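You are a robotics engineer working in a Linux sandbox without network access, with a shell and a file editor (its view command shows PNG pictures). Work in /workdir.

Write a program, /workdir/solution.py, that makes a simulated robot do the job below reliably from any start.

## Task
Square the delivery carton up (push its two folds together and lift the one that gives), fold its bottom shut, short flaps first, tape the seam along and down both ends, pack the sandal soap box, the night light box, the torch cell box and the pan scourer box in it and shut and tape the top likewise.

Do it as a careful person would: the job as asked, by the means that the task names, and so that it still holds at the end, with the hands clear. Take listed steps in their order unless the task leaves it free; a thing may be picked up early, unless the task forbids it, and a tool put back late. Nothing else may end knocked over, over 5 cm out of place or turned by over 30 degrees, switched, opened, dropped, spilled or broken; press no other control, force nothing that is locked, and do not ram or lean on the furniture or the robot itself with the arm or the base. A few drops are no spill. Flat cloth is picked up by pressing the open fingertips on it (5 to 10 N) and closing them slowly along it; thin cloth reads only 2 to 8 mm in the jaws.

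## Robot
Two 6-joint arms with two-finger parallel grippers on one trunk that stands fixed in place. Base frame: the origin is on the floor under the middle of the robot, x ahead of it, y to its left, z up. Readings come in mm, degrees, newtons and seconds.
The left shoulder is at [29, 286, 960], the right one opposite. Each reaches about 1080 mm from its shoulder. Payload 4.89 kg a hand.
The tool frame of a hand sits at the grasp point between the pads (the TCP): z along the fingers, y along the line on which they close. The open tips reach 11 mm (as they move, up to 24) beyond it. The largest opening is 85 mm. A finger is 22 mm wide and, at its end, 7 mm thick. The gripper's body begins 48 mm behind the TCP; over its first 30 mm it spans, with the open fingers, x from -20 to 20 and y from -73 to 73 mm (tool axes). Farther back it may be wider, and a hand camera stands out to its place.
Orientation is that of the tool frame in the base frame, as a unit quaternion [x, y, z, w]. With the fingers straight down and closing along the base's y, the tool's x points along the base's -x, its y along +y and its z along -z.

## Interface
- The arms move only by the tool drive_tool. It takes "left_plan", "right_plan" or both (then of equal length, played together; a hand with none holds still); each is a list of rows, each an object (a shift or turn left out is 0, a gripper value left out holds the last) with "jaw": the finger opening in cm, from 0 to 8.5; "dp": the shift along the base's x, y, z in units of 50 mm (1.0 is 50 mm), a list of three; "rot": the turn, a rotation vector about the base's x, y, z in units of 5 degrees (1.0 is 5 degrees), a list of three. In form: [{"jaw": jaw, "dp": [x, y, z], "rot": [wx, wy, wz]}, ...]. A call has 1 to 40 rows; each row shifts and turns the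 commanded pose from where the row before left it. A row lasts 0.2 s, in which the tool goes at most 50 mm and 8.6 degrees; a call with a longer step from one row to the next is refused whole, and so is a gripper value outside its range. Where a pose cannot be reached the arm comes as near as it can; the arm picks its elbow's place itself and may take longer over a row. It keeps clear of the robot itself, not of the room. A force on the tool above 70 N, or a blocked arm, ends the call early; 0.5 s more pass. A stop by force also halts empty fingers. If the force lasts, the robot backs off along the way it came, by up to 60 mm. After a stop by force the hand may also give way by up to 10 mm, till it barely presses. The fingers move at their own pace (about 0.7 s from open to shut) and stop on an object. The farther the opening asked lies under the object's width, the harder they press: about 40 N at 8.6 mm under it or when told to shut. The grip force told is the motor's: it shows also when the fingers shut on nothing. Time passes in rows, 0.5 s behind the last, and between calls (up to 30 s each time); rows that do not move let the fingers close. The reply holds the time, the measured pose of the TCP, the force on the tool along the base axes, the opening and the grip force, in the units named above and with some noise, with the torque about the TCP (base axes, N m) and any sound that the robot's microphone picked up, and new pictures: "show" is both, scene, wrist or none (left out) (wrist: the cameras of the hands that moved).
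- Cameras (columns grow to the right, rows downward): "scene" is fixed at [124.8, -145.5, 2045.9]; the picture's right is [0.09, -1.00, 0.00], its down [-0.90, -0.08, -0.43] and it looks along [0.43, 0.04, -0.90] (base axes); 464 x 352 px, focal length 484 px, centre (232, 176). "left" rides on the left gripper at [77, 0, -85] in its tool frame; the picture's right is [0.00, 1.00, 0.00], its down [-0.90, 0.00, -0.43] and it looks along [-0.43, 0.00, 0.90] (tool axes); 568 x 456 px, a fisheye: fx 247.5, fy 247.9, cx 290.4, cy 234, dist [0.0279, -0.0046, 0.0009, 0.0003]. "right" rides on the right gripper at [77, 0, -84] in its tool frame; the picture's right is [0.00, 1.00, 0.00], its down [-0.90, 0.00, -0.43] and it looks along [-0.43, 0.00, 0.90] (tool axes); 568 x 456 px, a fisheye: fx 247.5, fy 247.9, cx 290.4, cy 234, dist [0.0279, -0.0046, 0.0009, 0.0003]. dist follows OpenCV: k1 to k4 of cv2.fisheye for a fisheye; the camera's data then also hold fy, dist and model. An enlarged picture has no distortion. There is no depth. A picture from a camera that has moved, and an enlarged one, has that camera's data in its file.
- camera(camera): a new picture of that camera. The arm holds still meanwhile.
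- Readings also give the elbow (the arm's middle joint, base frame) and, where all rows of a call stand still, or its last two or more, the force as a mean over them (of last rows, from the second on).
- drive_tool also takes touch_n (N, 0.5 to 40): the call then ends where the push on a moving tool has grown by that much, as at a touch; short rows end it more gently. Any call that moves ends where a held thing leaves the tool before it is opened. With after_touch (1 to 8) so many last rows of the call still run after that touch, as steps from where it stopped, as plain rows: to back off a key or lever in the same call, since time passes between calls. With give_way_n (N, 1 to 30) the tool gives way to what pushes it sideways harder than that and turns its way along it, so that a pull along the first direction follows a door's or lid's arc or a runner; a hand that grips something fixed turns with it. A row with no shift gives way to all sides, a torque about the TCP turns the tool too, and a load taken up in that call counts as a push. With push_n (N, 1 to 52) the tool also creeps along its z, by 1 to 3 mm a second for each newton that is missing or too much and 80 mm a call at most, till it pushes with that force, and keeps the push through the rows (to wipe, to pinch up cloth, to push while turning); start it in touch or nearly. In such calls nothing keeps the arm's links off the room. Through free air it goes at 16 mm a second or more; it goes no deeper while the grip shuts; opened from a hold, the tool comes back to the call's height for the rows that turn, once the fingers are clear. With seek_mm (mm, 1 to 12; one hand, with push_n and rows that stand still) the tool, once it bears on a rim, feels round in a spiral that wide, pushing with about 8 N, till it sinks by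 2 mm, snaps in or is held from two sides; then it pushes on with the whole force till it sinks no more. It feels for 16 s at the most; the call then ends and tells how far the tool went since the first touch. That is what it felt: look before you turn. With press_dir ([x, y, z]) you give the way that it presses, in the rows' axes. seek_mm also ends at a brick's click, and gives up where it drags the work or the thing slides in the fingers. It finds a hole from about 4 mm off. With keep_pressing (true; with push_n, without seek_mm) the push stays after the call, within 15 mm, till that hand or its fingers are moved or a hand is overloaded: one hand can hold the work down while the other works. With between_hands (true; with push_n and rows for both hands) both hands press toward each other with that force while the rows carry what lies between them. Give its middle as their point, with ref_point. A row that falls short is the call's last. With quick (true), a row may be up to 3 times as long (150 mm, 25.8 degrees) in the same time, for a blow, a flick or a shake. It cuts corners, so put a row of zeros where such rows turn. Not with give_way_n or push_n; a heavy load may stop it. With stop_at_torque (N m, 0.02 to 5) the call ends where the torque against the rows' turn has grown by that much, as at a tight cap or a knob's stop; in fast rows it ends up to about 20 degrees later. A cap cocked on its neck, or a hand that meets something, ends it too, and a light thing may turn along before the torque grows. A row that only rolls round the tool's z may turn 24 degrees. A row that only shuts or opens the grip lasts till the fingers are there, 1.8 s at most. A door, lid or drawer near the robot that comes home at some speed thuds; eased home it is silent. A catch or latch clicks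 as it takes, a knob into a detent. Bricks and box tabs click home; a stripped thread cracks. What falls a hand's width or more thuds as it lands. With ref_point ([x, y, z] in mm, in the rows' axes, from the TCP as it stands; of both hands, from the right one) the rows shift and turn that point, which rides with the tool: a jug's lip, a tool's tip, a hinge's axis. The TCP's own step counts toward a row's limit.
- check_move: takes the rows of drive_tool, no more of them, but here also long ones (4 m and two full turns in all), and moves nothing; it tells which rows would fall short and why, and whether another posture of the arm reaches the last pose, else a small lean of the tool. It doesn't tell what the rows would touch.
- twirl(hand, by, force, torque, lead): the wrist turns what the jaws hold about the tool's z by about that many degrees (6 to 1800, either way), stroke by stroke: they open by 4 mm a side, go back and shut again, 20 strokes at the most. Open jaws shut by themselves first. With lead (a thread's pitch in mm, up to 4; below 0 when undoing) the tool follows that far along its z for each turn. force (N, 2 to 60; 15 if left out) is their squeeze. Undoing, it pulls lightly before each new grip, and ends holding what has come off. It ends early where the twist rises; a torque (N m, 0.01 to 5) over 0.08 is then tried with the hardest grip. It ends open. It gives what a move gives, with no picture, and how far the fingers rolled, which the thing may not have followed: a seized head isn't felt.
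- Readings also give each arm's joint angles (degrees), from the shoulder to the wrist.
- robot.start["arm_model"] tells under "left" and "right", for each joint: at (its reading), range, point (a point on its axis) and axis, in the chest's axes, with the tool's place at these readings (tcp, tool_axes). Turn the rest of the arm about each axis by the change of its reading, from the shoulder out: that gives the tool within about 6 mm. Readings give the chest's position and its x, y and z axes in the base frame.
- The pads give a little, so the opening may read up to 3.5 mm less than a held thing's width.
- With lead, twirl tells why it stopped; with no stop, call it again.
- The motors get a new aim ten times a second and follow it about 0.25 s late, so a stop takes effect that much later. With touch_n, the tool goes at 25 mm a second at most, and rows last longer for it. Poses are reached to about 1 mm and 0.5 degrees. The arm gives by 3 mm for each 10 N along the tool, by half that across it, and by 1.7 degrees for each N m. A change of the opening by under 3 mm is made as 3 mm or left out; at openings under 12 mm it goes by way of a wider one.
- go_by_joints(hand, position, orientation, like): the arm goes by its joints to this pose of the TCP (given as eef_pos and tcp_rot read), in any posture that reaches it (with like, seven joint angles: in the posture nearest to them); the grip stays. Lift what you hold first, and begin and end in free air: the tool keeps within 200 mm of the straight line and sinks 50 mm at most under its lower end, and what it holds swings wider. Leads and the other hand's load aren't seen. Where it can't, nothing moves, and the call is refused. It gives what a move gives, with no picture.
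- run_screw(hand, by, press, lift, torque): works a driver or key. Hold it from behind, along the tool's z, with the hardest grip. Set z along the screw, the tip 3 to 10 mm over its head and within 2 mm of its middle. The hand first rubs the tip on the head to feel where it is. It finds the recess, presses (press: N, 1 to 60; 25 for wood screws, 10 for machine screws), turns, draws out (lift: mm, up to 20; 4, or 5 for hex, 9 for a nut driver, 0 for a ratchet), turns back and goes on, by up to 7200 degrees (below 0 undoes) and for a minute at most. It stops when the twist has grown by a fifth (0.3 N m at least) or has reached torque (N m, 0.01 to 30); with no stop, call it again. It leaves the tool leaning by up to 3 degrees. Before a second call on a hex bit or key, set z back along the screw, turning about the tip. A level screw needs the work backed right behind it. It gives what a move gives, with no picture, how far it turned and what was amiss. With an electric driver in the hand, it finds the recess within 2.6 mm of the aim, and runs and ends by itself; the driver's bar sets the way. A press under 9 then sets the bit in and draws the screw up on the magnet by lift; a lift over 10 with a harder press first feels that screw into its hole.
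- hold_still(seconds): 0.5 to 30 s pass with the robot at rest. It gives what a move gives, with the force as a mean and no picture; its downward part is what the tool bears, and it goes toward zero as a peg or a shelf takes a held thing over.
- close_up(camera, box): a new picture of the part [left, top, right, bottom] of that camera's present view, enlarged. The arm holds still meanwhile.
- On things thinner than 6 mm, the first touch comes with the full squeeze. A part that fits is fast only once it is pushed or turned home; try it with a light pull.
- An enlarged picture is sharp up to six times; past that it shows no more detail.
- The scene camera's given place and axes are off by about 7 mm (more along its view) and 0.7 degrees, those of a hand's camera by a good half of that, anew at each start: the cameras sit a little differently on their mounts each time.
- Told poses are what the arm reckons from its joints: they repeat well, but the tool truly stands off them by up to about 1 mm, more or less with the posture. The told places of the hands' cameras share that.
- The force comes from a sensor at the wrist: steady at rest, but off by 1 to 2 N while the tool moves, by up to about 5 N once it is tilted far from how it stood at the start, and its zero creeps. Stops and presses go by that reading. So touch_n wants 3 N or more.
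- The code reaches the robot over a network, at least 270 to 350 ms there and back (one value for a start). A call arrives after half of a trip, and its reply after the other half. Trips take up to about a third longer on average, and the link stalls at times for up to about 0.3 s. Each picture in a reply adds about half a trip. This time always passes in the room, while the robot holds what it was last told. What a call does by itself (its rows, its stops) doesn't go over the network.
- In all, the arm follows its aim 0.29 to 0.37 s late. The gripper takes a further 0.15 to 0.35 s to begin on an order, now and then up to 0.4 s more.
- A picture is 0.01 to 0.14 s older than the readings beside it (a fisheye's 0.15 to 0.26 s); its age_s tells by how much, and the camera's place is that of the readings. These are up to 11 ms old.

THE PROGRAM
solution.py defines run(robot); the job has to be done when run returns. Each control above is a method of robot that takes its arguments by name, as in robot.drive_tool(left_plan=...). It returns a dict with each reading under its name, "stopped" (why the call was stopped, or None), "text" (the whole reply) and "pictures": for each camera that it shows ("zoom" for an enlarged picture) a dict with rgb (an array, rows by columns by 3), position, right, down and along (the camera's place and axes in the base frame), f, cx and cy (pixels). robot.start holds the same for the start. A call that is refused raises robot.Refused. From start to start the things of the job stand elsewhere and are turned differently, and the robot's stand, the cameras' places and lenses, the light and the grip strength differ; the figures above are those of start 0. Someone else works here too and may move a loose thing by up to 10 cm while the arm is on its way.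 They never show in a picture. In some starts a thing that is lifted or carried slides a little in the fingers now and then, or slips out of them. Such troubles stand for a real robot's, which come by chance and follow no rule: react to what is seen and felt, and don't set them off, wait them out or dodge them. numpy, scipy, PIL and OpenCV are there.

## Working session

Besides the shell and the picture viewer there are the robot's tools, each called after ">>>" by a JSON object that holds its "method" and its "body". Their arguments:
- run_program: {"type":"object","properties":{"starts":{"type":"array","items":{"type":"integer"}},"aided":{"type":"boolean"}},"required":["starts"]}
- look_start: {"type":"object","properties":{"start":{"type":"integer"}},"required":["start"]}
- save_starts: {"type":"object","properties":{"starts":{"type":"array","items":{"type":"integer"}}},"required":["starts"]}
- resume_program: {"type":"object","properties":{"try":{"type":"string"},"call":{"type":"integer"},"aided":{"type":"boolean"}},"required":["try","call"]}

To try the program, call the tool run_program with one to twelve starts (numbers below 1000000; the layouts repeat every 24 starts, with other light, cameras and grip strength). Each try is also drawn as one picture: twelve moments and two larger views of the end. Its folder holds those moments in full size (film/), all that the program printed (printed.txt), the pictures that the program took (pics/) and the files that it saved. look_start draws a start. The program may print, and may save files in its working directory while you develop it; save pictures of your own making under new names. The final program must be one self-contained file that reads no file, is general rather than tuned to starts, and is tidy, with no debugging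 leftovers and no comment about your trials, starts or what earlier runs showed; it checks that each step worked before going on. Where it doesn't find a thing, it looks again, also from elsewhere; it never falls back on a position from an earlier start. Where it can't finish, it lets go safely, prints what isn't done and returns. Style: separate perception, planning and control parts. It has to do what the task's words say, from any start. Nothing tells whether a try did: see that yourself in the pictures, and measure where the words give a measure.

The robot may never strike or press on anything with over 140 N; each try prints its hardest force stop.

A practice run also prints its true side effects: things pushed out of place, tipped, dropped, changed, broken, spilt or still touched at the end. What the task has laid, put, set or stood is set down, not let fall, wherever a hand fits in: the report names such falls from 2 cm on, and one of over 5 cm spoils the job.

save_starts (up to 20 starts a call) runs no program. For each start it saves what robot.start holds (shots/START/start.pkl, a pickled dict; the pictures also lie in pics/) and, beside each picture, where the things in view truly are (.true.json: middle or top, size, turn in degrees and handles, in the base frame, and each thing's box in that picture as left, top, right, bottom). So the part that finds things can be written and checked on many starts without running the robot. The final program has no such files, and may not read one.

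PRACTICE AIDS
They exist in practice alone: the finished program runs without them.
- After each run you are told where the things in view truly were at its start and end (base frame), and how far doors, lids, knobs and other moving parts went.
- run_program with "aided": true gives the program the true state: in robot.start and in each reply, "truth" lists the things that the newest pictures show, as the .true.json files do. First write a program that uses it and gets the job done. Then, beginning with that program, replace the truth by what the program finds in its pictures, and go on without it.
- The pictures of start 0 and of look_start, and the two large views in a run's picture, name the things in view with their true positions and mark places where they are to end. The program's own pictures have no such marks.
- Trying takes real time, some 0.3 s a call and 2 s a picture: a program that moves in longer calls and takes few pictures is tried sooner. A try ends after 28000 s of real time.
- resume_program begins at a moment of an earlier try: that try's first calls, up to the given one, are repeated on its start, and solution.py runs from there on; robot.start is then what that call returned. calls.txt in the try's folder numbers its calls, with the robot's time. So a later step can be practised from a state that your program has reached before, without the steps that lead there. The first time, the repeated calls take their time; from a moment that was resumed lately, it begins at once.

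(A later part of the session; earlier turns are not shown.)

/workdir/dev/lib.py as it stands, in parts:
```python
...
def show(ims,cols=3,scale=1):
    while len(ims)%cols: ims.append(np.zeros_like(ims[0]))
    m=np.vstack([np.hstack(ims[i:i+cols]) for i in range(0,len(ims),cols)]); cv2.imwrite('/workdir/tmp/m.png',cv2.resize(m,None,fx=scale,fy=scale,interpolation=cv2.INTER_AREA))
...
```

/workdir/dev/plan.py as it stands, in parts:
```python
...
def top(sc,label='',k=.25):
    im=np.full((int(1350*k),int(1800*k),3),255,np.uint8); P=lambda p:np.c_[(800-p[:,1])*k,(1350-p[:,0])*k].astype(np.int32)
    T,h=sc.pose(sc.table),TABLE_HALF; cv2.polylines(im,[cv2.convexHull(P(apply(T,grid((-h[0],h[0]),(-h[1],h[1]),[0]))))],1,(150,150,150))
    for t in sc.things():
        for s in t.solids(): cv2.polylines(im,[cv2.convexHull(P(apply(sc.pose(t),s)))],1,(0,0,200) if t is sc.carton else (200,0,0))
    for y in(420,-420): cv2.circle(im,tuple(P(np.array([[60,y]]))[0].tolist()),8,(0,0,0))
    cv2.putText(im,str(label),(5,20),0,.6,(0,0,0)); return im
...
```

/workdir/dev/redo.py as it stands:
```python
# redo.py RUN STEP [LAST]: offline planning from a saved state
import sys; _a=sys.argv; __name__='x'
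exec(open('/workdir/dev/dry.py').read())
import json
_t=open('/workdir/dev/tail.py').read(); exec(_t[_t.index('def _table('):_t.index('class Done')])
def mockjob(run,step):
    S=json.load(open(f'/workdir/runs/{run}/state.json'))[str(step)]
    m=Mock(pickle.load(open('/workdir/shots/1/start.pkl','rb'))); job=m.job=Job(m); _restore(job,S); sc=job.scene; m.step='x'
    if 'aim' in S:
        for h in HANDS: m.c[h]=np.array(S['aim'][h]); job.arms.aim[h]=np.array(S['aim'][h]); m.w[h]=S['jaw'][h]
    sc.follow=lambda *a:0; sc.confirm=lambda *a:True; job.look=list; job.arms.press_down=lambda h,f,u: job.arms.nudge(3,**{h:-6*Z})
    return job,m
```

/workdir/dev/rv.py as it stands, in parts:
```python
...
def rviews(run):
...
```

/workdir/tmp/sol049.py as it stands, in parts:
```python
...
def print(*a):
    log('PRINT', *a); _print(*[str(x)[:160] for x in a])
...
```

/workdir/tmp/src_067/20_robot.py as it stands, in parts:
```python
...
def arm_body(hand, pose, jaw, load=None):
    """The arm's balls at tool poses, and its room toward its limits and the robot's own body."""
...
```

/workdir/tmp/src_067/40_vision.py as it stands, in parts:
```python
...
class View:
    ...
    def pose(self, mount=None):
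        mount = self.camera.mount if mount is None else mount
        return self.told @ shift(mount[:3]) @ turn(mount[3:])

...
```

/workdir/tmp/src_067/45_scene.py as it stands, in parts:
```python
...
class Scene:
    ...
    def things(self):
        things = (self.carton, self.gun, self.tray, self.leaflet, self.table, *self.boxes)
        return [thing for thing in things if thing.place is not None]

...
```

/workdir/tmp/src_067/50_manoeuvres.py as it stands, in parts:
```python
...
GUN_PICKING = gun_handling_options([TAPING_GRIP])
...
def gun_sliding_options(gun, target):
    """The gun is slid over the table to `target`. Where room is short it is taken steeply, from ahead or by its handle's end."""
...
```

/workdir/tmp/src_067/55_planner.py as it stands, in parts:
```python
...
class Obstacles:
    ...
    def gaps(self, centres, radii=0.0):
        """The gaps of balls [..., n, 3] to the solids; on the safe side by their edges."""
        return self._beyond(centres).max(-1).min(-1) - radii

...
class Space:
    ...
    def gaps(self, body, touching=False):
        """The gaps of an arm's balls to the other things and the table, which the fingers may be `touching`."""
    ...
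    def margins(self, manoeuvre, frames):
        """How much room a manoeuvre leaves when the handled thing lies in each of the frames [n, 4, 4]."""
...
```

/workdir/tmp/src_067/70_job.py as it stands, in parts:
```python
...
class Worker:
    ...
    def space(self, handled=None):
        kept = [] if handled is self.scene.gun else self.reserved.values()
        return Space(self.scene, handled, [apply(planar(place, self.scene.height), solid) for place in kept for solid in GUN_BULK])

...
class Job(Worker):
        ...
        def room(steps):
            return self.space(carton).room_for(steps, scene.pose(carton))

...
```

```bash
cd /workdir && export OMP_NUM_THREADS=1 && sed -n '295,496p' runs/067_start133/log.txt | grep -v " cam \|share 0.00\|travel:\|_drive\|lay_tape" | cut -c1-170 | head -70; sed -n 645,662p runs/067_start133/log.txt | cut -c1-220; cat > tmp/a133.py <<'E'
exec(open('/workdir/dev/rv.py').read())
job,m=mockjob('067_start133',14); sc=job.scene; g=sc.gun
for t in sc.things()[:3]: print(t.name, np.round(t.place,1), getattr(t,'form',None))
print(job.reserved,job.gun_home)
sp=job.space(g); F=sc.pose(g)
for o in GUN_PICKING:
    print(sp.margins(o,F[None]))
    for name,ph in o.phases.items():
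        b=arm_body('right',F@ph['right'],50); gp=sp.gaps(b,True); print(name,gp.min(-1).round(),gp.argmin(-1),b.room.round())
print([round(sp.margins(o,F[None])[0]) for o in gun_sliding_options(g,np.eye(4))])
show([top(sc,133,.5)],1)
E
python tmp/a133.py
```

```text
== 5 tape the bottom (call 184, t 591)
    locate tape gun [ 664.6 -644.2   99.6] share 0.26 moved 6.3 spread [0.6 1.2 0.9] 
    confirm None [ 665.  -645.6   96.4] []
    locate tape gun [ 664.7 -642.4   94.6] share 0.60 moved 5.9 spread [0.6 1.2 0.9] 
    locate sandal soap box [566.5 262.  -46.1] share 0.58 moved 105.6 spread [5.  7.  8.2] 
  191 t636 grip_gun:2158 r9 R[ 663.1 -624.5  773.3] F[ 0.3 -1.3 -0.1] w50/0 
  192 t638 grip_gun:2160 r3 R[ 663.2 -624.4  773.2] F[ 0.2 -1.1 -0.7] w33/28 
  193 t643 fetch_gun:2219 r16 R[ 662.8 -625.5  883.8] F[ 0.6 -0.9 -4.5] w22/33 
  196 t664 hand_over:2278 r18 L[ 398.9    1.6 1201. ] F[-0.7 -0.3  2. ] w50/0 
  197 t666 hand_over:2279 r3 L[ 399.2    1.4 1201.2] F[ 0.3 -2.   2.5] w22/33 
  198 t669 release:1783 r3 R[ 399.6  -17.4 1153.9] F[ 0.3 -2.7 -1.1] w50/0 
  199 t671 spin_gun:2269 r7 R[ 331.2  -57.1 1180.1] F[ 1.2 -2.6 -0.6] w50/0 
  200 t681 spin_gun:2270 r40 L[ 399.8    2.1 1200.5] F[-1.1 -0.8  1.9] w22/33 
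  201 t686 spin_gun:2270 r19 L[ 399.5    1.3 1201.5] F[-1.5 -0.9  1.2] w22/33 
  202 t690 hand_over:2278 r17 R[ 386.6  -26.6 1144.7] F[-6.1 -2.4 -1.2] w56/3 
  203 t696 hand_over:2279 r3 R[ 389.   -28.4 1146.1] F[-5.1 -7.6  0.4] w34/15 
  204 t698 release:1783 r3 L[ 401.7    3.3 1200.9] F[-0.8 -0.8  1.8] w46/0 heard: thud stopped in row 1 (right hand): the held thing left the tool; the comma
  205 t700 release:1783 r3 L[ 400.4    1.5 1200.9] F[-0.8 -0.8  1.2] w50/0 heard: thud 
  206 t702 spin_gun:2273 r5 L[ 409.4   32.5 1267.6] F[-0.8 -1.1  1.5] w51/0 
    in hand gun None
  210 t723 put_gun:2193 r8 R[ 378.6 -624.3  797.3] F[ 0.9 -0.9 -0.1] w34/15 
  211 t726 put_gun:2194 r12 R[ 378.2 -624.1  768.2] F[ 0.9 -0.6 -0.1] w34/15 
  212 t728 release:1783 r3 R[ 378.2 -624.2  768.2] F[ 0.9 -0.8  0.2] w50/0 
  213 t730 put_gun:2199 r7 R[ 354.6 -632.   858.1] F[ 0.9 -1.  -0.9] w50/0 
  216 t743 read_force_at_last_lean:2352 r0 L[ 430.1  330.1 1179.4] F[ 0.  -1.3  0.8] w51/0 R[ 287.3  -87.8 1135.8] F[ 1.6 -2.7 -1.2] w50/0 
    confirm None [ 349.9 -632.7   18.5] []
    discover tape gun True [217.7   3.7   8.5] 
    locate tape gun [224.6  -0.1  12. ] share 0.22 moved 13.3 spread [1.4 0.9 0.6] 
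    confirm None [217.7   3.7   8.5] []
    locate tape gun [221.1   1.8  10.2] share 0.36 moved 6.5 spread [1.2 0.6 0.5] 
    locate tape gun [223.3   2.5  10.9] share 0.43 moved 9.5 spread [0.7 0.5 0.4] 
    locate torch cell box [510.4  73.9  -2.3] share 0.27 moved 52.7 spread [2.3 1.7 3. ] 
    locate tape gun [227.7   1.3  13. ] share 0.23 moved 7.7 spread [1.  0.8 0.5] 
    confirm None [223.3   2.5  10.9] []
    locate tape gun [221.2   1.7  10.2] share 0.35 moved 3.3 spread [1.1 0.6 0.5] 
    locate tape gun [223.1   2.5  10.7] share 0.41 moved 0.6 spread [0.7 0.5 0.4] 
    locate torch cell box [510.6  71.7  -7. ] share 0.30 moved 49.8 spread [2.2 1.6 3.5] 
    locate tray [486.9  82.6 169.4] share 0.35 moved 5.2 spread [0.9 0.7 0.4] 
    locate torch cell box [468.6  44.4 -11.5] share 0.27 moved 4.1 spread [3.4 1.7 3.3] 
  250 t852 grip_gun:2158 r9 R[266.1   9.7 773.7] F[ 0.9 -2.8  0.5] w50/0 
  251 t853 grip_gun:2160 r3 R[265.6   9.7 772.6] F[ 0.  -2.3 -0.2] w22/33 stopped in row 3 (right hand): the held thing left the tool; the comma
  252 t855 grip_gun:2160 r3 R[266.   10.4 772.8] F[ 1.7 -1.6 -0.4] w22/32 
  253 t858 pick_gun:2170 r10 R[266.9  10.5 880.9] F[ 1.  -2.  -5.3] w22/32 
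    in hand gun (array([ 2.4,  0. , -7.4]), array([ 0. ,  8. , -0.2]))
    locate carton [ 446.6 -240.   -41.8   90.    90.    52.8   53.4] share 0.79 moved 9.4 spread [0.4 0.4 0.3 4.  4.  1.1 0.8] 
    confirm None [ 449.2 -233.3  -43.2] [90.  90.  52.5 52.5]
    locate carton [ 445.1 -238.3  -41.8   90.    90.    52.7   48.7] share 0.86 moved 8.7 spread [0.4 0.4 0.2 4.  4.  1.1 1.6] 
    locate carton [ 446.9 -240.1  -41.6   90.    90.    52.3   53.3] share 0.77 moved 2.7 spread [0.4 0.4 0.2 4.  4.  1.2 0.7] 
    confirm 2.7464720550776125 [ 445.7 -239.   -41.8] [90.  90.  52.7 52.8]
    locate torch cell box [470.9  47.7  -3.9] share 0.36 moved 6.9 spread [1.4 1.1 2. ] 
    in hand gun (array([ 0. , -0.1,  1.1]), array([0. , 0.5, 0.1]))
  267 t892 hold_down:2358 r14 L[ 387.6 -187.2  937.9] F[ 1.3 -0.3 10.3] w87/4 
  268 t894 hold_down:2359 r4 L[ 387.5 -186.8  934.4] F[ 2.3 -1.6 11.9] w88/5 
  269 t895 hold_down:2359 r4 L[ 387.9 -187.1  931.5] F[ 2.2 -1.6 13.4] w88/5 
  270 t897 hold_down:2359 r4 L[ 388.  -187.1  930.2] F[ 1.9 -0.4 18.3] w88/5 
  271 t898 hold_down:2359 r3 L[ 388.  -187.1  930.2] F[ 1.9 -0.3 19.1] w88/5 
  272 t900 hold_down:2359 r3 L[ 387.9 -187.2  930.1] F[ 1.3  0.2 23. ] w88/5 
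  274 t906 new:2550 r11 R[ 549.  -329.1 1064.7] F[ 4.3 -5.9 -5.2] w22/33 heard: rip 
      roller at [113.7   0.  133.7] lean 4 want 7.5 felt 5.0 offset [0. 0. 0.]
  275 t908 new:2550 r4 R[ 547.2 -328.  1065.1] F[ 5.1 -6.6 -4.9] w22/33 
      roller at [113.7   0.  133.7] lean 4 want 7.5 felt 6.0 offset [-3.  0.  0.]
  276 t909 new:2550 r4 R[ 545.4 -326.8 1065.3] F[ 5.5 -6.2 -4.9] w22/32 
      roller at [113.7   0.  133.7] lean 4 want 7.5 felt 6.1 offset [-4.7  0.   0. ]
  277 t911 new:2550 r4 R[ 544.4 -325.8 1065.5] F[ 6.  -7.  -5.1] w22/33 
      roller at [113.7   0.  133.7] lean 4 want 7.5 felt 7.0 offset [-6.4  0.   0. ]
  278 t914 new:2550 r13 R[ 525.1 -308.4 1097.1] F[ 5.2 -6.7 -6.4] w22/33 heard: rip, rip 
      roller at [113.7   0.  166.7] lean 12 want 7.5 felt 6.0 offset [-6.4  0.   0. ]
  279 t916 new:2550 r4 R[ 523.8 -307.4 1097.9] F[ 6.1 -7.6 -5.8] w22/32 
      roller at [113.7   0.  166.7] lean 12 want 7.5 felt 7.3 offset [-8.2  0.   0. ]
  280 t921 new:2550 r19 R[ 499.3 -284.1 1123.9] F[ 2.4 -3.7 10.1] w24/33 heard: rip 
== 11 pack the night light box (call 408, t 1323)
  409 t1328 travel:1802 r12 L[496.9 121.4 856.3] F[ 0.4 -1.1  0.8] w60/0 R[ 429.7 -559.7 1180.8] F[ 1.2 -0.6 -0.5] w85/0 
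  410 cam left
    locate night light box [494.5 120.7 167.1] share 0.64 moved 1.5 spread [1.1 0.6 1. ] 
    confirm 1.458742245981163 [494.5 120.7 167.1] []
  411 t1332 pick_box:2418 r9 L[498.8 119.  800. ] F[ 0.  -1.2  3.5] w60/1 stopped in row 9 (left hand): the force on the tool changed by as much
PRINT Could not pack the night light box: the fingers met something by the night light box
  412 t1334 note_fall:1787 r0 L[498.8 119.  800.1] F[ 0.2 -1.1  3.7] w60/0 R[ 429.5 -559.8 1180.8] F[ 0.9 -0.7 -0.6] w85/0 
  413 t1336 back_off:1918 r4 L[498.3 119.  820. ] F[ 0.2 -1.2  0.5] w60/0 
  414 t1339 back_off:1918 r5 L[498.2 119.3 859.6] F[ 0.  -1.4  0.3] w60/0 
  415 t1343 back_off:1918 r6 L[497.9 119.5 919.9] F[ 0.1 -1.3  0.9] w60/0 
== 11 pack the night light box (call 415, t 1343)
  416 t1345 travel:1802 r5 L[497.5 120.5 855.9] F[-0.2 -1.6  1. ] w60/0 R[ 430.6 -559.7 1179.7] F[ 1.2 -1.2 -0.8] w85/0 
  417 cam left
    locate night light box [513.7 164.9 166.7] share 0.63 moved 48.3 spread [1.1 0.7 0.9] 
    confirm None [494.5 120.7 167.1] []
  418 t1350 travel:1802 r14 L[449.6 273.5 962.5] F[ 0.4 -1.5  2.4] w85/0 R[ 429.4 -559.9 1180. ] F[ 1.2 -0.9 -0.9] w85/0 
  419 cam left
carton [ 474.5 -297.2  -50.5] [90.  90.  53.5 55.2]
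tape gun [223.1   2.5  10.7] []
tray [482.4  84.1 169.1] []
{} None
[0.7]
hover [113.] [35] [19.]
reach [90. 58.] [35 28] [41.  1.]
lift [105.] [15] [43.]
[-40, -40, -40, -45, -40, -71]
```

```bash
cd /workdir && export OMP_NUM_THREADS=1; sed -n '/^class Gun/,/^class Scene/p' src/45_scene.py; grep -n "GUN" src/30_shapes.py; sed -n '/^def gun_grip/,/^def gun_raking_options/p' src/50_manoeuvres.py; sed -n '/^def gun_spinning_options/,/^def [a-z_]*(/p' src/50_manoeuvres.py; sed -n '295,330p' runs/067_start133/log.txt | grep -v "share 0.00" | cut -c1-170; cat > tmp/v.py <<'E'
import sys; A=sys.argv[1:]
exec(open('/workdir/dev/rv.py').read())
V=rviews(A[0]); ims=[]
for c in A[2:]:
    im=np.ascontiguousarray(np.asarray(V[int(c)].data['rgb'])[...,::-1]).astype(np.uint8); cv2.putText(im,c,(5,25),0,.8,(0,255,255),2); ims.append(im)
show(ims,int(A[1]))
E
```

```text
class Gun(Thing):
    rolls = tuple(GUN_POSTURES)

    def __init__(self):
        super().__init__("tape gun", size=200, period=360)
        self.lie(0)

    def lie(self, roll):
        self.roll, self.lying = roll, GUN_POSTURES[roll]
        self.bulk = [apply(self.lying, solid) for solid in GUN_BULK]
        self.balls = np.column_stack([apply(self.lying, GUN_BALLS[:, :3]), GUN_BALLS[:, 3]])
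        looks = ROLLED_GUN_LOOKS if roll else GUN_LOOKS
        self.become([(material, [apply(self.lying, solid) for solid in solids]) for material, solids in looks])


class Scene:
22:GUN_HEIGHT, GUN_WEIGHT = 29.0, 3.7
23:GUN_HUB, GUN_ROLLER = np.array([130.4, 25.8, GUN_HEIGHT]), np.array([234.0, -35.0, 27.5])
27:GUN_POSTURES = {roll: shift(height * Z) @ turn(-pitch * Y) @ turn(roll * X) @ shift(-GUN_HEIGHT * Z) for roll, height, pitch in (
28:    (0, GUN_HEIGHT, 0), (90, 19, 8.5), (180, 22.5, 3), (270, 33, 20.3), (ON_NOSE, 167, -48.7))}
96:GUN_HANDLE, TAPE_ROLL = cuboid((-56, 69.5), (-8.8, 8.8), (16, 42)), disc(*GUN_HUB[:2], 52, (4, 54))
97:GUN_RED = [GUN_HANDLE, disc(*GUN_HUB[:2], 36.8, (52.4, 54.4))]
98:GUN_LOOKS = [("red", GUN_RED), ("roll", [TAPE_ROLL] + GUN_RED)]
100:ROLLED_GUN_LOOKS = [("red", [GUN_HANDLE]), ("roll", [TAPE_ROLL[TAPE_ROLL[:, 1] > 35], GUN_HANDLE])]
101:GUN_BALLS = np.array([(-40, 0, 29, 20), (0, 0, 29, 20), (60, 0, 29, 20), (130, 26, 29, 59), (185, -12, 27, 36), (228, -32, 27, 31)], float)
102:GUN_BULK = [cuboid((-58, 80), (-12, 12), (0, 46)), cuboid((76, 184), (-30, 79), (0, 58)), cuboid((180, 247), (-48, 20), (0, 55))]
def gun_grip(tilt, along=44):
    """The tool's pose in the gun's frame when it holds the handle, `tilt` off the handle's line."""
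    return pose_of([along, 0, GUN_HEIGHT + 3], X * sind(tilt) + Z * cosd(tilt), X * cosd(tilt) - Z * sind(tilt))


TAPING_GRIP = gun_grip(45)
DROOPED_GRIP = shift([2, 0, -3]) @ gun_grip(42.5)  # what the gun's weight makes of it
FETCHING_GRIPS = [gun_grip(tilt, 28) for tilt in (45, 52, 65, 80, 100)]  # clear of the plate


def load_of(balls, grip):
    """Balls of a thing's frame in the frame of the tool that holds it at `grip`."""
    return np.column_stack([apply(np.linalg.inv(grip), balls[:, :3]), balls[:, 3]])


def keeps_off(gun, poses, balls):
    """Whether balls of the tool's frame keep clear of the gun, as it lies, at all these poses."""
    apart = np.linalg.norm(apply(poses, balls[:, :3])[..., None, :] - gun.balls[:, :3], axis=-1)
    return (apart > balls[:, 3:] + gun.balls[:, 3]).all()


def gun_handling_options(grips, frame=np.eye(4)):
    return [Manoeuvre({"hover": dict(right=frame @ moved([grip], [-25, 0, 85])), "reach": dict(right=frame @ moved([grip], 40 * Z, 0 * Z)),
                       "lift": dict(right=moved([frame @ grip], 110 * Z))}, dict(right=50)) for grip in grips]


GUN_PICKING = gun_handling_options([TAPING_GRIP])


def gun_fetching_options(gun, grips):
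    """A gun on its nose is taken from its hub's side, any other from above; the higher its nose, the farther behind its plate."""
    frame = gun.lying if gun.roll == ON_NOSE else shift(-30 * gun.lying[2, 0] * X)
    return gun_handling_options([grip for grip in grips if keeps_off(gun, frame @ grip, PALM)], frame)


def gun_spinning_options(grip, roll, new_grips):
    """In the base frame: the left hand takes the hanging gun by its handle's end, undoes its `roll` and gives it back."""
    end, back = pose_of([-36, 0, GUN_HEIGHT], -Z, X)[None], shift(-75 * Z)
    spun = end @ turn(-roll * Z)
    options = []
    points, spins = grid((420, 540), (0, 130), (1080, 1160)), (-roll, 360 - roll)
    for point, lean, azimuth, spin, new_grip in itertools.product(points, (0, 20), (-120, -150), spins, new_grips):
        frame = pose_of(point, leaning(lean, -Y), heading(azimuth) + Z * sind(lean))
        phases = {"hover": dict(left=end @ back, right=grip[None]), "reach": dict(left=end),
                  "stand back": dict(right=np.array([grip, new_grip]) @ back),
                  "spin": dict(left=end @ np.array([turn(angle * Z) for angle in np.linspace(0, spin, 5)])),
                  "take": dict(right=new_grip[None]), "leave": dict(left=spun @ back)}
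        options.append(Manoeuvre({name: {hand: frame @ poses for hand, poses in phase.items()} for name, phase in phases.items()},
                                 dict(left=50, right=50), swept=apply(frame, grid((80, 160, 250), (-90, 0, 90), (-60, 30, 120)))))
    return options


def trail(gun, frames):
    return apply(frames, np.vstack(gun.solids()) * (X + Y) - ROOT * Z).reshape(-1, 3)


def gun_sliding_options(gun, target):
    """The gun is slid over the table to `target`. Where room is short it is taken steeply, from ahead or by its handle's end."""
    frames, options = np.array([blend(np.eye(4), target, t) for t in np.linspace(0, 1, 9)]), []
    for along, tilt, cost in ((28, 45, 0), (28, 80, 0), (28, 105, 18), (-30, 45, 25), (-30, 80, 25), (-35, 28, 28)):
        for taking in gun_fetching_options(gun, [gun_grip(tilt, along) @ turn(180 * (tilt > 90) * Z)]):
            hover, reach = taking.phases["hover"], taking.phases["reach"]
            phases = {"hover": hover, "reach": reach, "slide": dict(right=frames @ reach["right"][-1]),
                      "leave": dict(right=target @ hover["right"])}
            options.append(taking._replace(phases=phases, swept=trail(gun, frames[2:]), cost=cost))
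    return options


def gun_raking_options(gun, azimuth):
def gun_spinning_options(grip, roll, new_grips):
    """In the base frame: the left hand takes the hanging gun by its handle's end, undoes its `roll` and gives it back."""
    end, back = pose_of([-36, 0, GUN_HEIGHT], -Z, X)[None], shift(-75 * Z)
    spun = end @ turn(-roll * Z)
    options = []
    points, spins = grid((420, 540), (0, 130), (1080, 1160)), (-roll, 360 - roll)
    for point, lean, azimuth, spin, new_grip in itertools.product(points, (0, 20), (-120, -150), spins, new_grips):
        frame = pose_of(point, leaning(lean, -Y), heading(azimuth) + Z * sind(lean))
        phases = {"hover": dict(left=end @ back, right=grip[None]), "reach": dict(left=end),
                  "stand back": dict(right=np.array([grip, new_grip]) @ back),
                  "spin": dict(left=end @ np.array([turn(angle * Z) for angle in np.linspace(0, spin, 5)])),
                  "take": dict(right=new_grip[None]), "leave": dict(left=spun @ back)}
        options.append(Manoeuvre({name: {hand: frame @ poses for hand, poses in phase.items()} for name, phase in phases.items()},
                                 dict(left=50, right=50), swept=apply(frame, grid((80, 160, 250), (-90, 0, 90), (-60, 30, 120)))))
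    return options


def trail(gun, frames):
== 5 tape the bottom (call 184, t 591)
  185 t622 travel:1802 r27 L[ 430.3  330.2 1179.7] F[-0.4 -0.3  1.1] w85/0 R[ 665.5 -653.   857.1] F[-0.2 -1.2 -0.5] w50/0 
  186 cam right
    locate tape gun [ 664.6 -644.2   99.6] share 0.26 moved 6.3 spread [0.6 1.2 0.9] 
    confirm None [ 665.  -645.6   96.4] []
  187 t626 travel:1802 r10 L[ 430.4  330.2 1179.7] F[-0.1 -0.6  0.7] w85/0 R[ 511.4 -677.5  967.5] F[ 0.6 -2.  -0.2] w85/0 
  188 cam right
    locate tape gun [ 664.7 -642.4   94.6] share 0.60 moved 5.9 spread [0.6 1.2 0.9] 
    locate sandal soap box [566.5 262.  -46.1] share 0.58 moved 105.6 spread [5.  7.  8.2] 
  189 t630 travel:1802 r10 L[ 430.   330.5 1179.7] F[ 0.3 -1.2  0.6] w85/0 R[ 665.3 -650.4  856.4] F[ 0.2 -0.9 -0.5] w50/0 
  190 cam right
  191 t636 grip_gun:2158 r9 R[ 663.1 -624.5  773.3] F[ 0.3 -1.3 -0.1] w50/0 
  192 t638 grip_gun:2160 r3 R[ 663.2 -624.4  773.2] F[ 0.2 -1.1 -0.7] w33/28 
  193 t643 fetch_gun:2219 r16 R[ 662.8 -625.5  883.8] F[ 0.6 -0.9 -4.5] w22/33 
  194 t654 travel:1802 r40 L[ 433.   318.8 1182.8] F[-0.6 -0.6  0.6] w50/0 R[ 399.6  -16.5 1221.4] F[ 0.7 -2.8 -5. ] w22/33 
  195 t660 travel:1802 r25 L[ 409.4   32.  1270.1] F[-0.9 -0.8  0.9] w50/0 R[ 399.5  -16.5 1154.1] F[ 0.4 -2.6 -4.9] w22/33 
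  196 t664 hand_over:2278 r18 L[ 398.9    1.6 1201. ] F[-0.7 -0.3  2. ] w50/0 
  197 t666 hand_over:2279 r3 L[ 399.2    1.4 1201.2] F[ 0.3 -2.   2.5] w22/33 
  198 t669 release:1783 r3 R[ 399.6  -17.4 1153.9] F[ 0.3 -2.7 -1.1] w50/0 
  199 t671 spin_gun:2269 r7 R[ 331.2  -57.1 1180.1] F[ 1.2 -2.6 -0.6] w50/0 
  200 t681 spin_gun:2270 r40 L[ 399.8    2.1 1200.5] F[-1.1 -0.8  1.9] w22/33 
  201 t686 spin_gun:2270 r19 L[ 399.5    1.3 1201.5] F[-1.5 -0.9  1.2] w22/33 
  202 t690 hand_over:2278 r17 R[ 386.6  -26.6 1144.7] F[-6.1 -2.4 -1.2] w56/3 
  203 t696 hand_over:2279 r3 R[ 389.   -28.4 1146.1] F[-5.1 -7.6  0.4] w34/15 
  204 t698 release:1783 r3 L[ 401.7    3.3 1200.9] F[-0.8 -0.8  1.8] w46/0 heard: thud stopped in row 1 (right hand): the held thing left the tool; the comma
  205 t700 release:1783 r3 L[ 400.4    1.5 1200.9] F[-0.8 -0.8  1.2] w50/0 heard: thud 
  206 t702 spin_gun:2273 r5 L[ 409.4   32.5 1267.6] F[-0.8 -1.1  1.5] w51/0 
```

```bash
cd /workdir && export OMP_NUM_THREADS=1 && python tmp/v.py 067_start133 3 188 190 209; echo; grep -h -A3 "grip_gun.* w3[0-9]/" runs/0[56]*/log.txt | grep -v "locate\|cam\|confirm" | cut -c1-150 | head -40; echo; grep -H "hand_over" runs/0[456]*/log.txt | awk '{print $1,$2,$NF}' | sed 's/runs.//;s/.log.txt//' | awk '{a[$1]=a[$1]" "$3} END{for(k in a) print k,a[k]}' | sort
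```

```text
  183 t577 grip_gun:2116 r3 R[ 861.2 -480.   772.2] F[-0.4 -0.5 -0.1] w34/29 
  184 t579 grip_gun:2118 r3 R[ 861.2 -480.1  772.2] F[ 0.2 -0.7 -0.2] w50/0 
PRINT Could not tape the bottom: the fingers missed the tape gun's handle
  185 t581 note_fall:1745 r0 L[ 430.   329.8 1179.5] F[-0.2  0.4  0.1] w85/0 R[ 861.2 -480.1  772.2] F[ 0.1 -0.5 -0.1] w50/0 
--
  196 t607 grip_gun:2116 r3 R[ 860.5 -481.2  772.3] F[0.3 0.4 0.8] w34/29 
  197 t609 grip_gun:2118 r3 R[ 860.5 -481.1  772.3] F[-0.8  0.1  0. ] w50/0 
PRINT Could not tape the bottom: the fingers missed the tape gun's handle
  198 t610 note_fall:1745 r0 L[ 430.3  330.1 1179.6] F[-0.2 -0.1  0. ] w85/0 R[ 860.5 -481.1  772.3] F[-0.5  0.  -0.2] w50/0 
--
  209 t636 grip_gun:2116 r3 R[ 859.6 -481.1  772. ] F[-0.2 -1.  -0.5] w34/30 
  210 t638 grip_gun:2118 r3 R[ 859.6 -481.1  772. ] F[-0.3 -0.4 -0.2] w50/0 
  211 t644 travel:1760 r23 L[ 430.   329.7 1180. ] F[-0.3  0.4 -0.4] w85/0 R[ 429.9 -559.5 1179.6] F[ 0.3 -0.8 -0.1] w50/0 
PRINT Not done: tape the bottom; lay the carton on its side; set the carton on its bottom; open the top; pack the torch cell box; pack the sandal soap
--
  183 t583 grip_gun:2116 r3 R[ 861.3 -480.9  772.7] F[-0.7  0.2  0.7] w34/30 
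  184 t587 fetch_gun:2172 r16 R[ 861.6 -480.9  882.9] F[-0.4  0.  -4.4] w34/29 
  185 t597 travel:1760 r40 L[ 445.5  221.5 1211.3] F[0.1 0.2 0.2] w50/0 R[ 410.4  -14.1 1241. ] F[-1.2  0.8 -6.4] w34/29 
  186 t601 travel:1760 r17 L[ 409.6   32.1 1269.8] F[0.7 0.1 0.7] w50/0 R[ 401.6  -20.6 1144.5] F[-1.7  0.2 -7. ] w34/28 
--
  297 t983 grip_gun:2116 r3 R[ 709.1 -729.5  772.8] F[-0.4  1.5  0.8] w34/33 
  298 t987 fetch_gun:2172 r16 R[ 708.7 -729.6  883.3] F[-0.7  1.7 -4.4] w34/33 
  299 t998 travel:1760 r40 L[ 440.   111.3 1245. ] F[-0.3  1.1 -0.8] w50/0 R[ 492.8 -195.  1147.8] F[ 0.4  1.3 -3.9] w34/34 
  300 t1000 travel:1760 r9 L[ 407.3   16.3 1273.3] F[0.  1.6 0.3] w50/0 R[ 401.5  -42.2 1145.4] F[-0.1  1.6 -3.7] w34/34 
--
  395 t1282 grip_gun:2142 r3 R[ 585.  -641.9  773.3] F[-1.1  1.7  4.1] w34/31 
  396 t1286 fetch_gun:2198 r16 R[ 585.5 -642.4  883. ] F[-0.8  0.5 -4.5] w33/31 
  397 t1297 travel:1786 r40 L[ 409.3   32.2 1269.2] F[-0.3  1.1  0.7] w50/0 R[ 658.  -234.  1071.7] F[-0.1  0.3 -4.7] w33/31 
  398 t1302 travel:1786 r15 L[ 409.3   32.2 1269.2] F[-0.2  1.1  0.4] w50/0 R[ 401.9  -20.  1142.7] F[-0.2  0.2 -4.4] w33/31 
--
  101 t339 grip_gun:2151 r3 R[ 564.4 -534.7  772.9] F[-1.   0.2  0.6] w34/42 
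  102 t343 fetch_gun:2208 r16 R[ 564.8 -534.8  883.3] F[ 0.1  0.9 -4.6] w34/42 
  103 t353 travel:1795 r40 L[ 409.4   32.2 1270.2] F[-0.2  0.3  0.9] w50/0 R[ 459.  -165.  1149.1] F[-0.3 -0.4 -4.3] w34/42 
  104 t355 travel:1795 r8 L[ 409.8   32.3 1270.1] F[-0.1 -0.1  0.9] w50/0 R[ 399.2  -17.7 1153.2] F[-0.2 -0.6 -4.3] w34/42 
--
  186 t601 grip_gun:2151 r3 R[ 725.7 -450.   773.1] F[-0.8  1.   1.1] w34/28 
  187 t605 fetch_gun:2208 r16 R[ 725.7 -449.5  882.9] F[-1.5  0.7 -5.1] w34/27 
  188 t616 travel:1795 r40 L[ 421.5  188.8 1243.4] F[0.2 0.7 0.4] w50/0 R[ 443.9   94.8 1157.6] F[ 0.3  1.  -5.5] w34/27 
  189 t619 travel:1795 r10 L[ 394.6  116.  1270.8] F[0.4 1.3 0.3] w50/0 R[ 400.4  118.4 1143.9] F[ 0.   0.8 -5.3] w34/27 
--

046_start43:  w50/0 w22/43 w50/0 w22/43
048_start37:  w50/0 w34/38 w50/0 w23/38
048_start51:  w50/0 w22/21 w50/0 w22/20
049_start27:  w50/0 w22/36 w50/0 w22/36
050_start32:  w50/0 w22/29 w50/0 w22/28
052_start79:  w50/0 w22/43 w50/0 w22/42
059_start33:  w50/0 w34/30 w50/0 w22/30
060_start95:  w50/0 w34/33 w50/0 w22/33
061_start116:  w50/0 w34/33 w50/0 w22/33
062_start72:  w50/0 w0/20 w50/0
062_start73:  w50/0 w34/41 w50/0 w22/42
062_start74:  w50/0 w34/28 w50/0 w22/27
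062_start80:  w50/0 w34/34 w50/0 w22/34
062_start83:  w50/0 w34/31 w50/0 w22/31 w50/0 w34/31 w50/0 w22/31
062_start92:  w50/0 w34/25 w50/0 w22/25
062_start95:  w50/0 w34/34 w50/0 w23/34
064_start81:  w50/0 w22/34 w50/0 w22/33
066_start78:  w50/0 w34/36 w50/0 w22/36
066_start84:  w50/0 w34/28 w50/0 w22/28 w50/0 w22/29 w50/0 w22/29
066_start86:  w50/0 w22/37 w50/0 w22/37
066_start87:  w50/0 w34/37 w50/0 w23/38 w50/0 w22/38 w50/0 w22/38 w50/0 w0/30 w50/0 w50/0 w34/37 w50/0 w22/38
066_start89:  w50/0 w34/31 w50/0 w22/30
066_start90:  w50/0 w34/38 w50/0 w22/38
066_start93:  w50/0 w34/23 w51/2 w23/23
067_start120:  w50/0 w22/42 w50/0 w22/42
067_start121:  w50/0 w34/26 w50/0 w23/26
067_start133:  w50/0 w22/33 w56/3 w34/15
```

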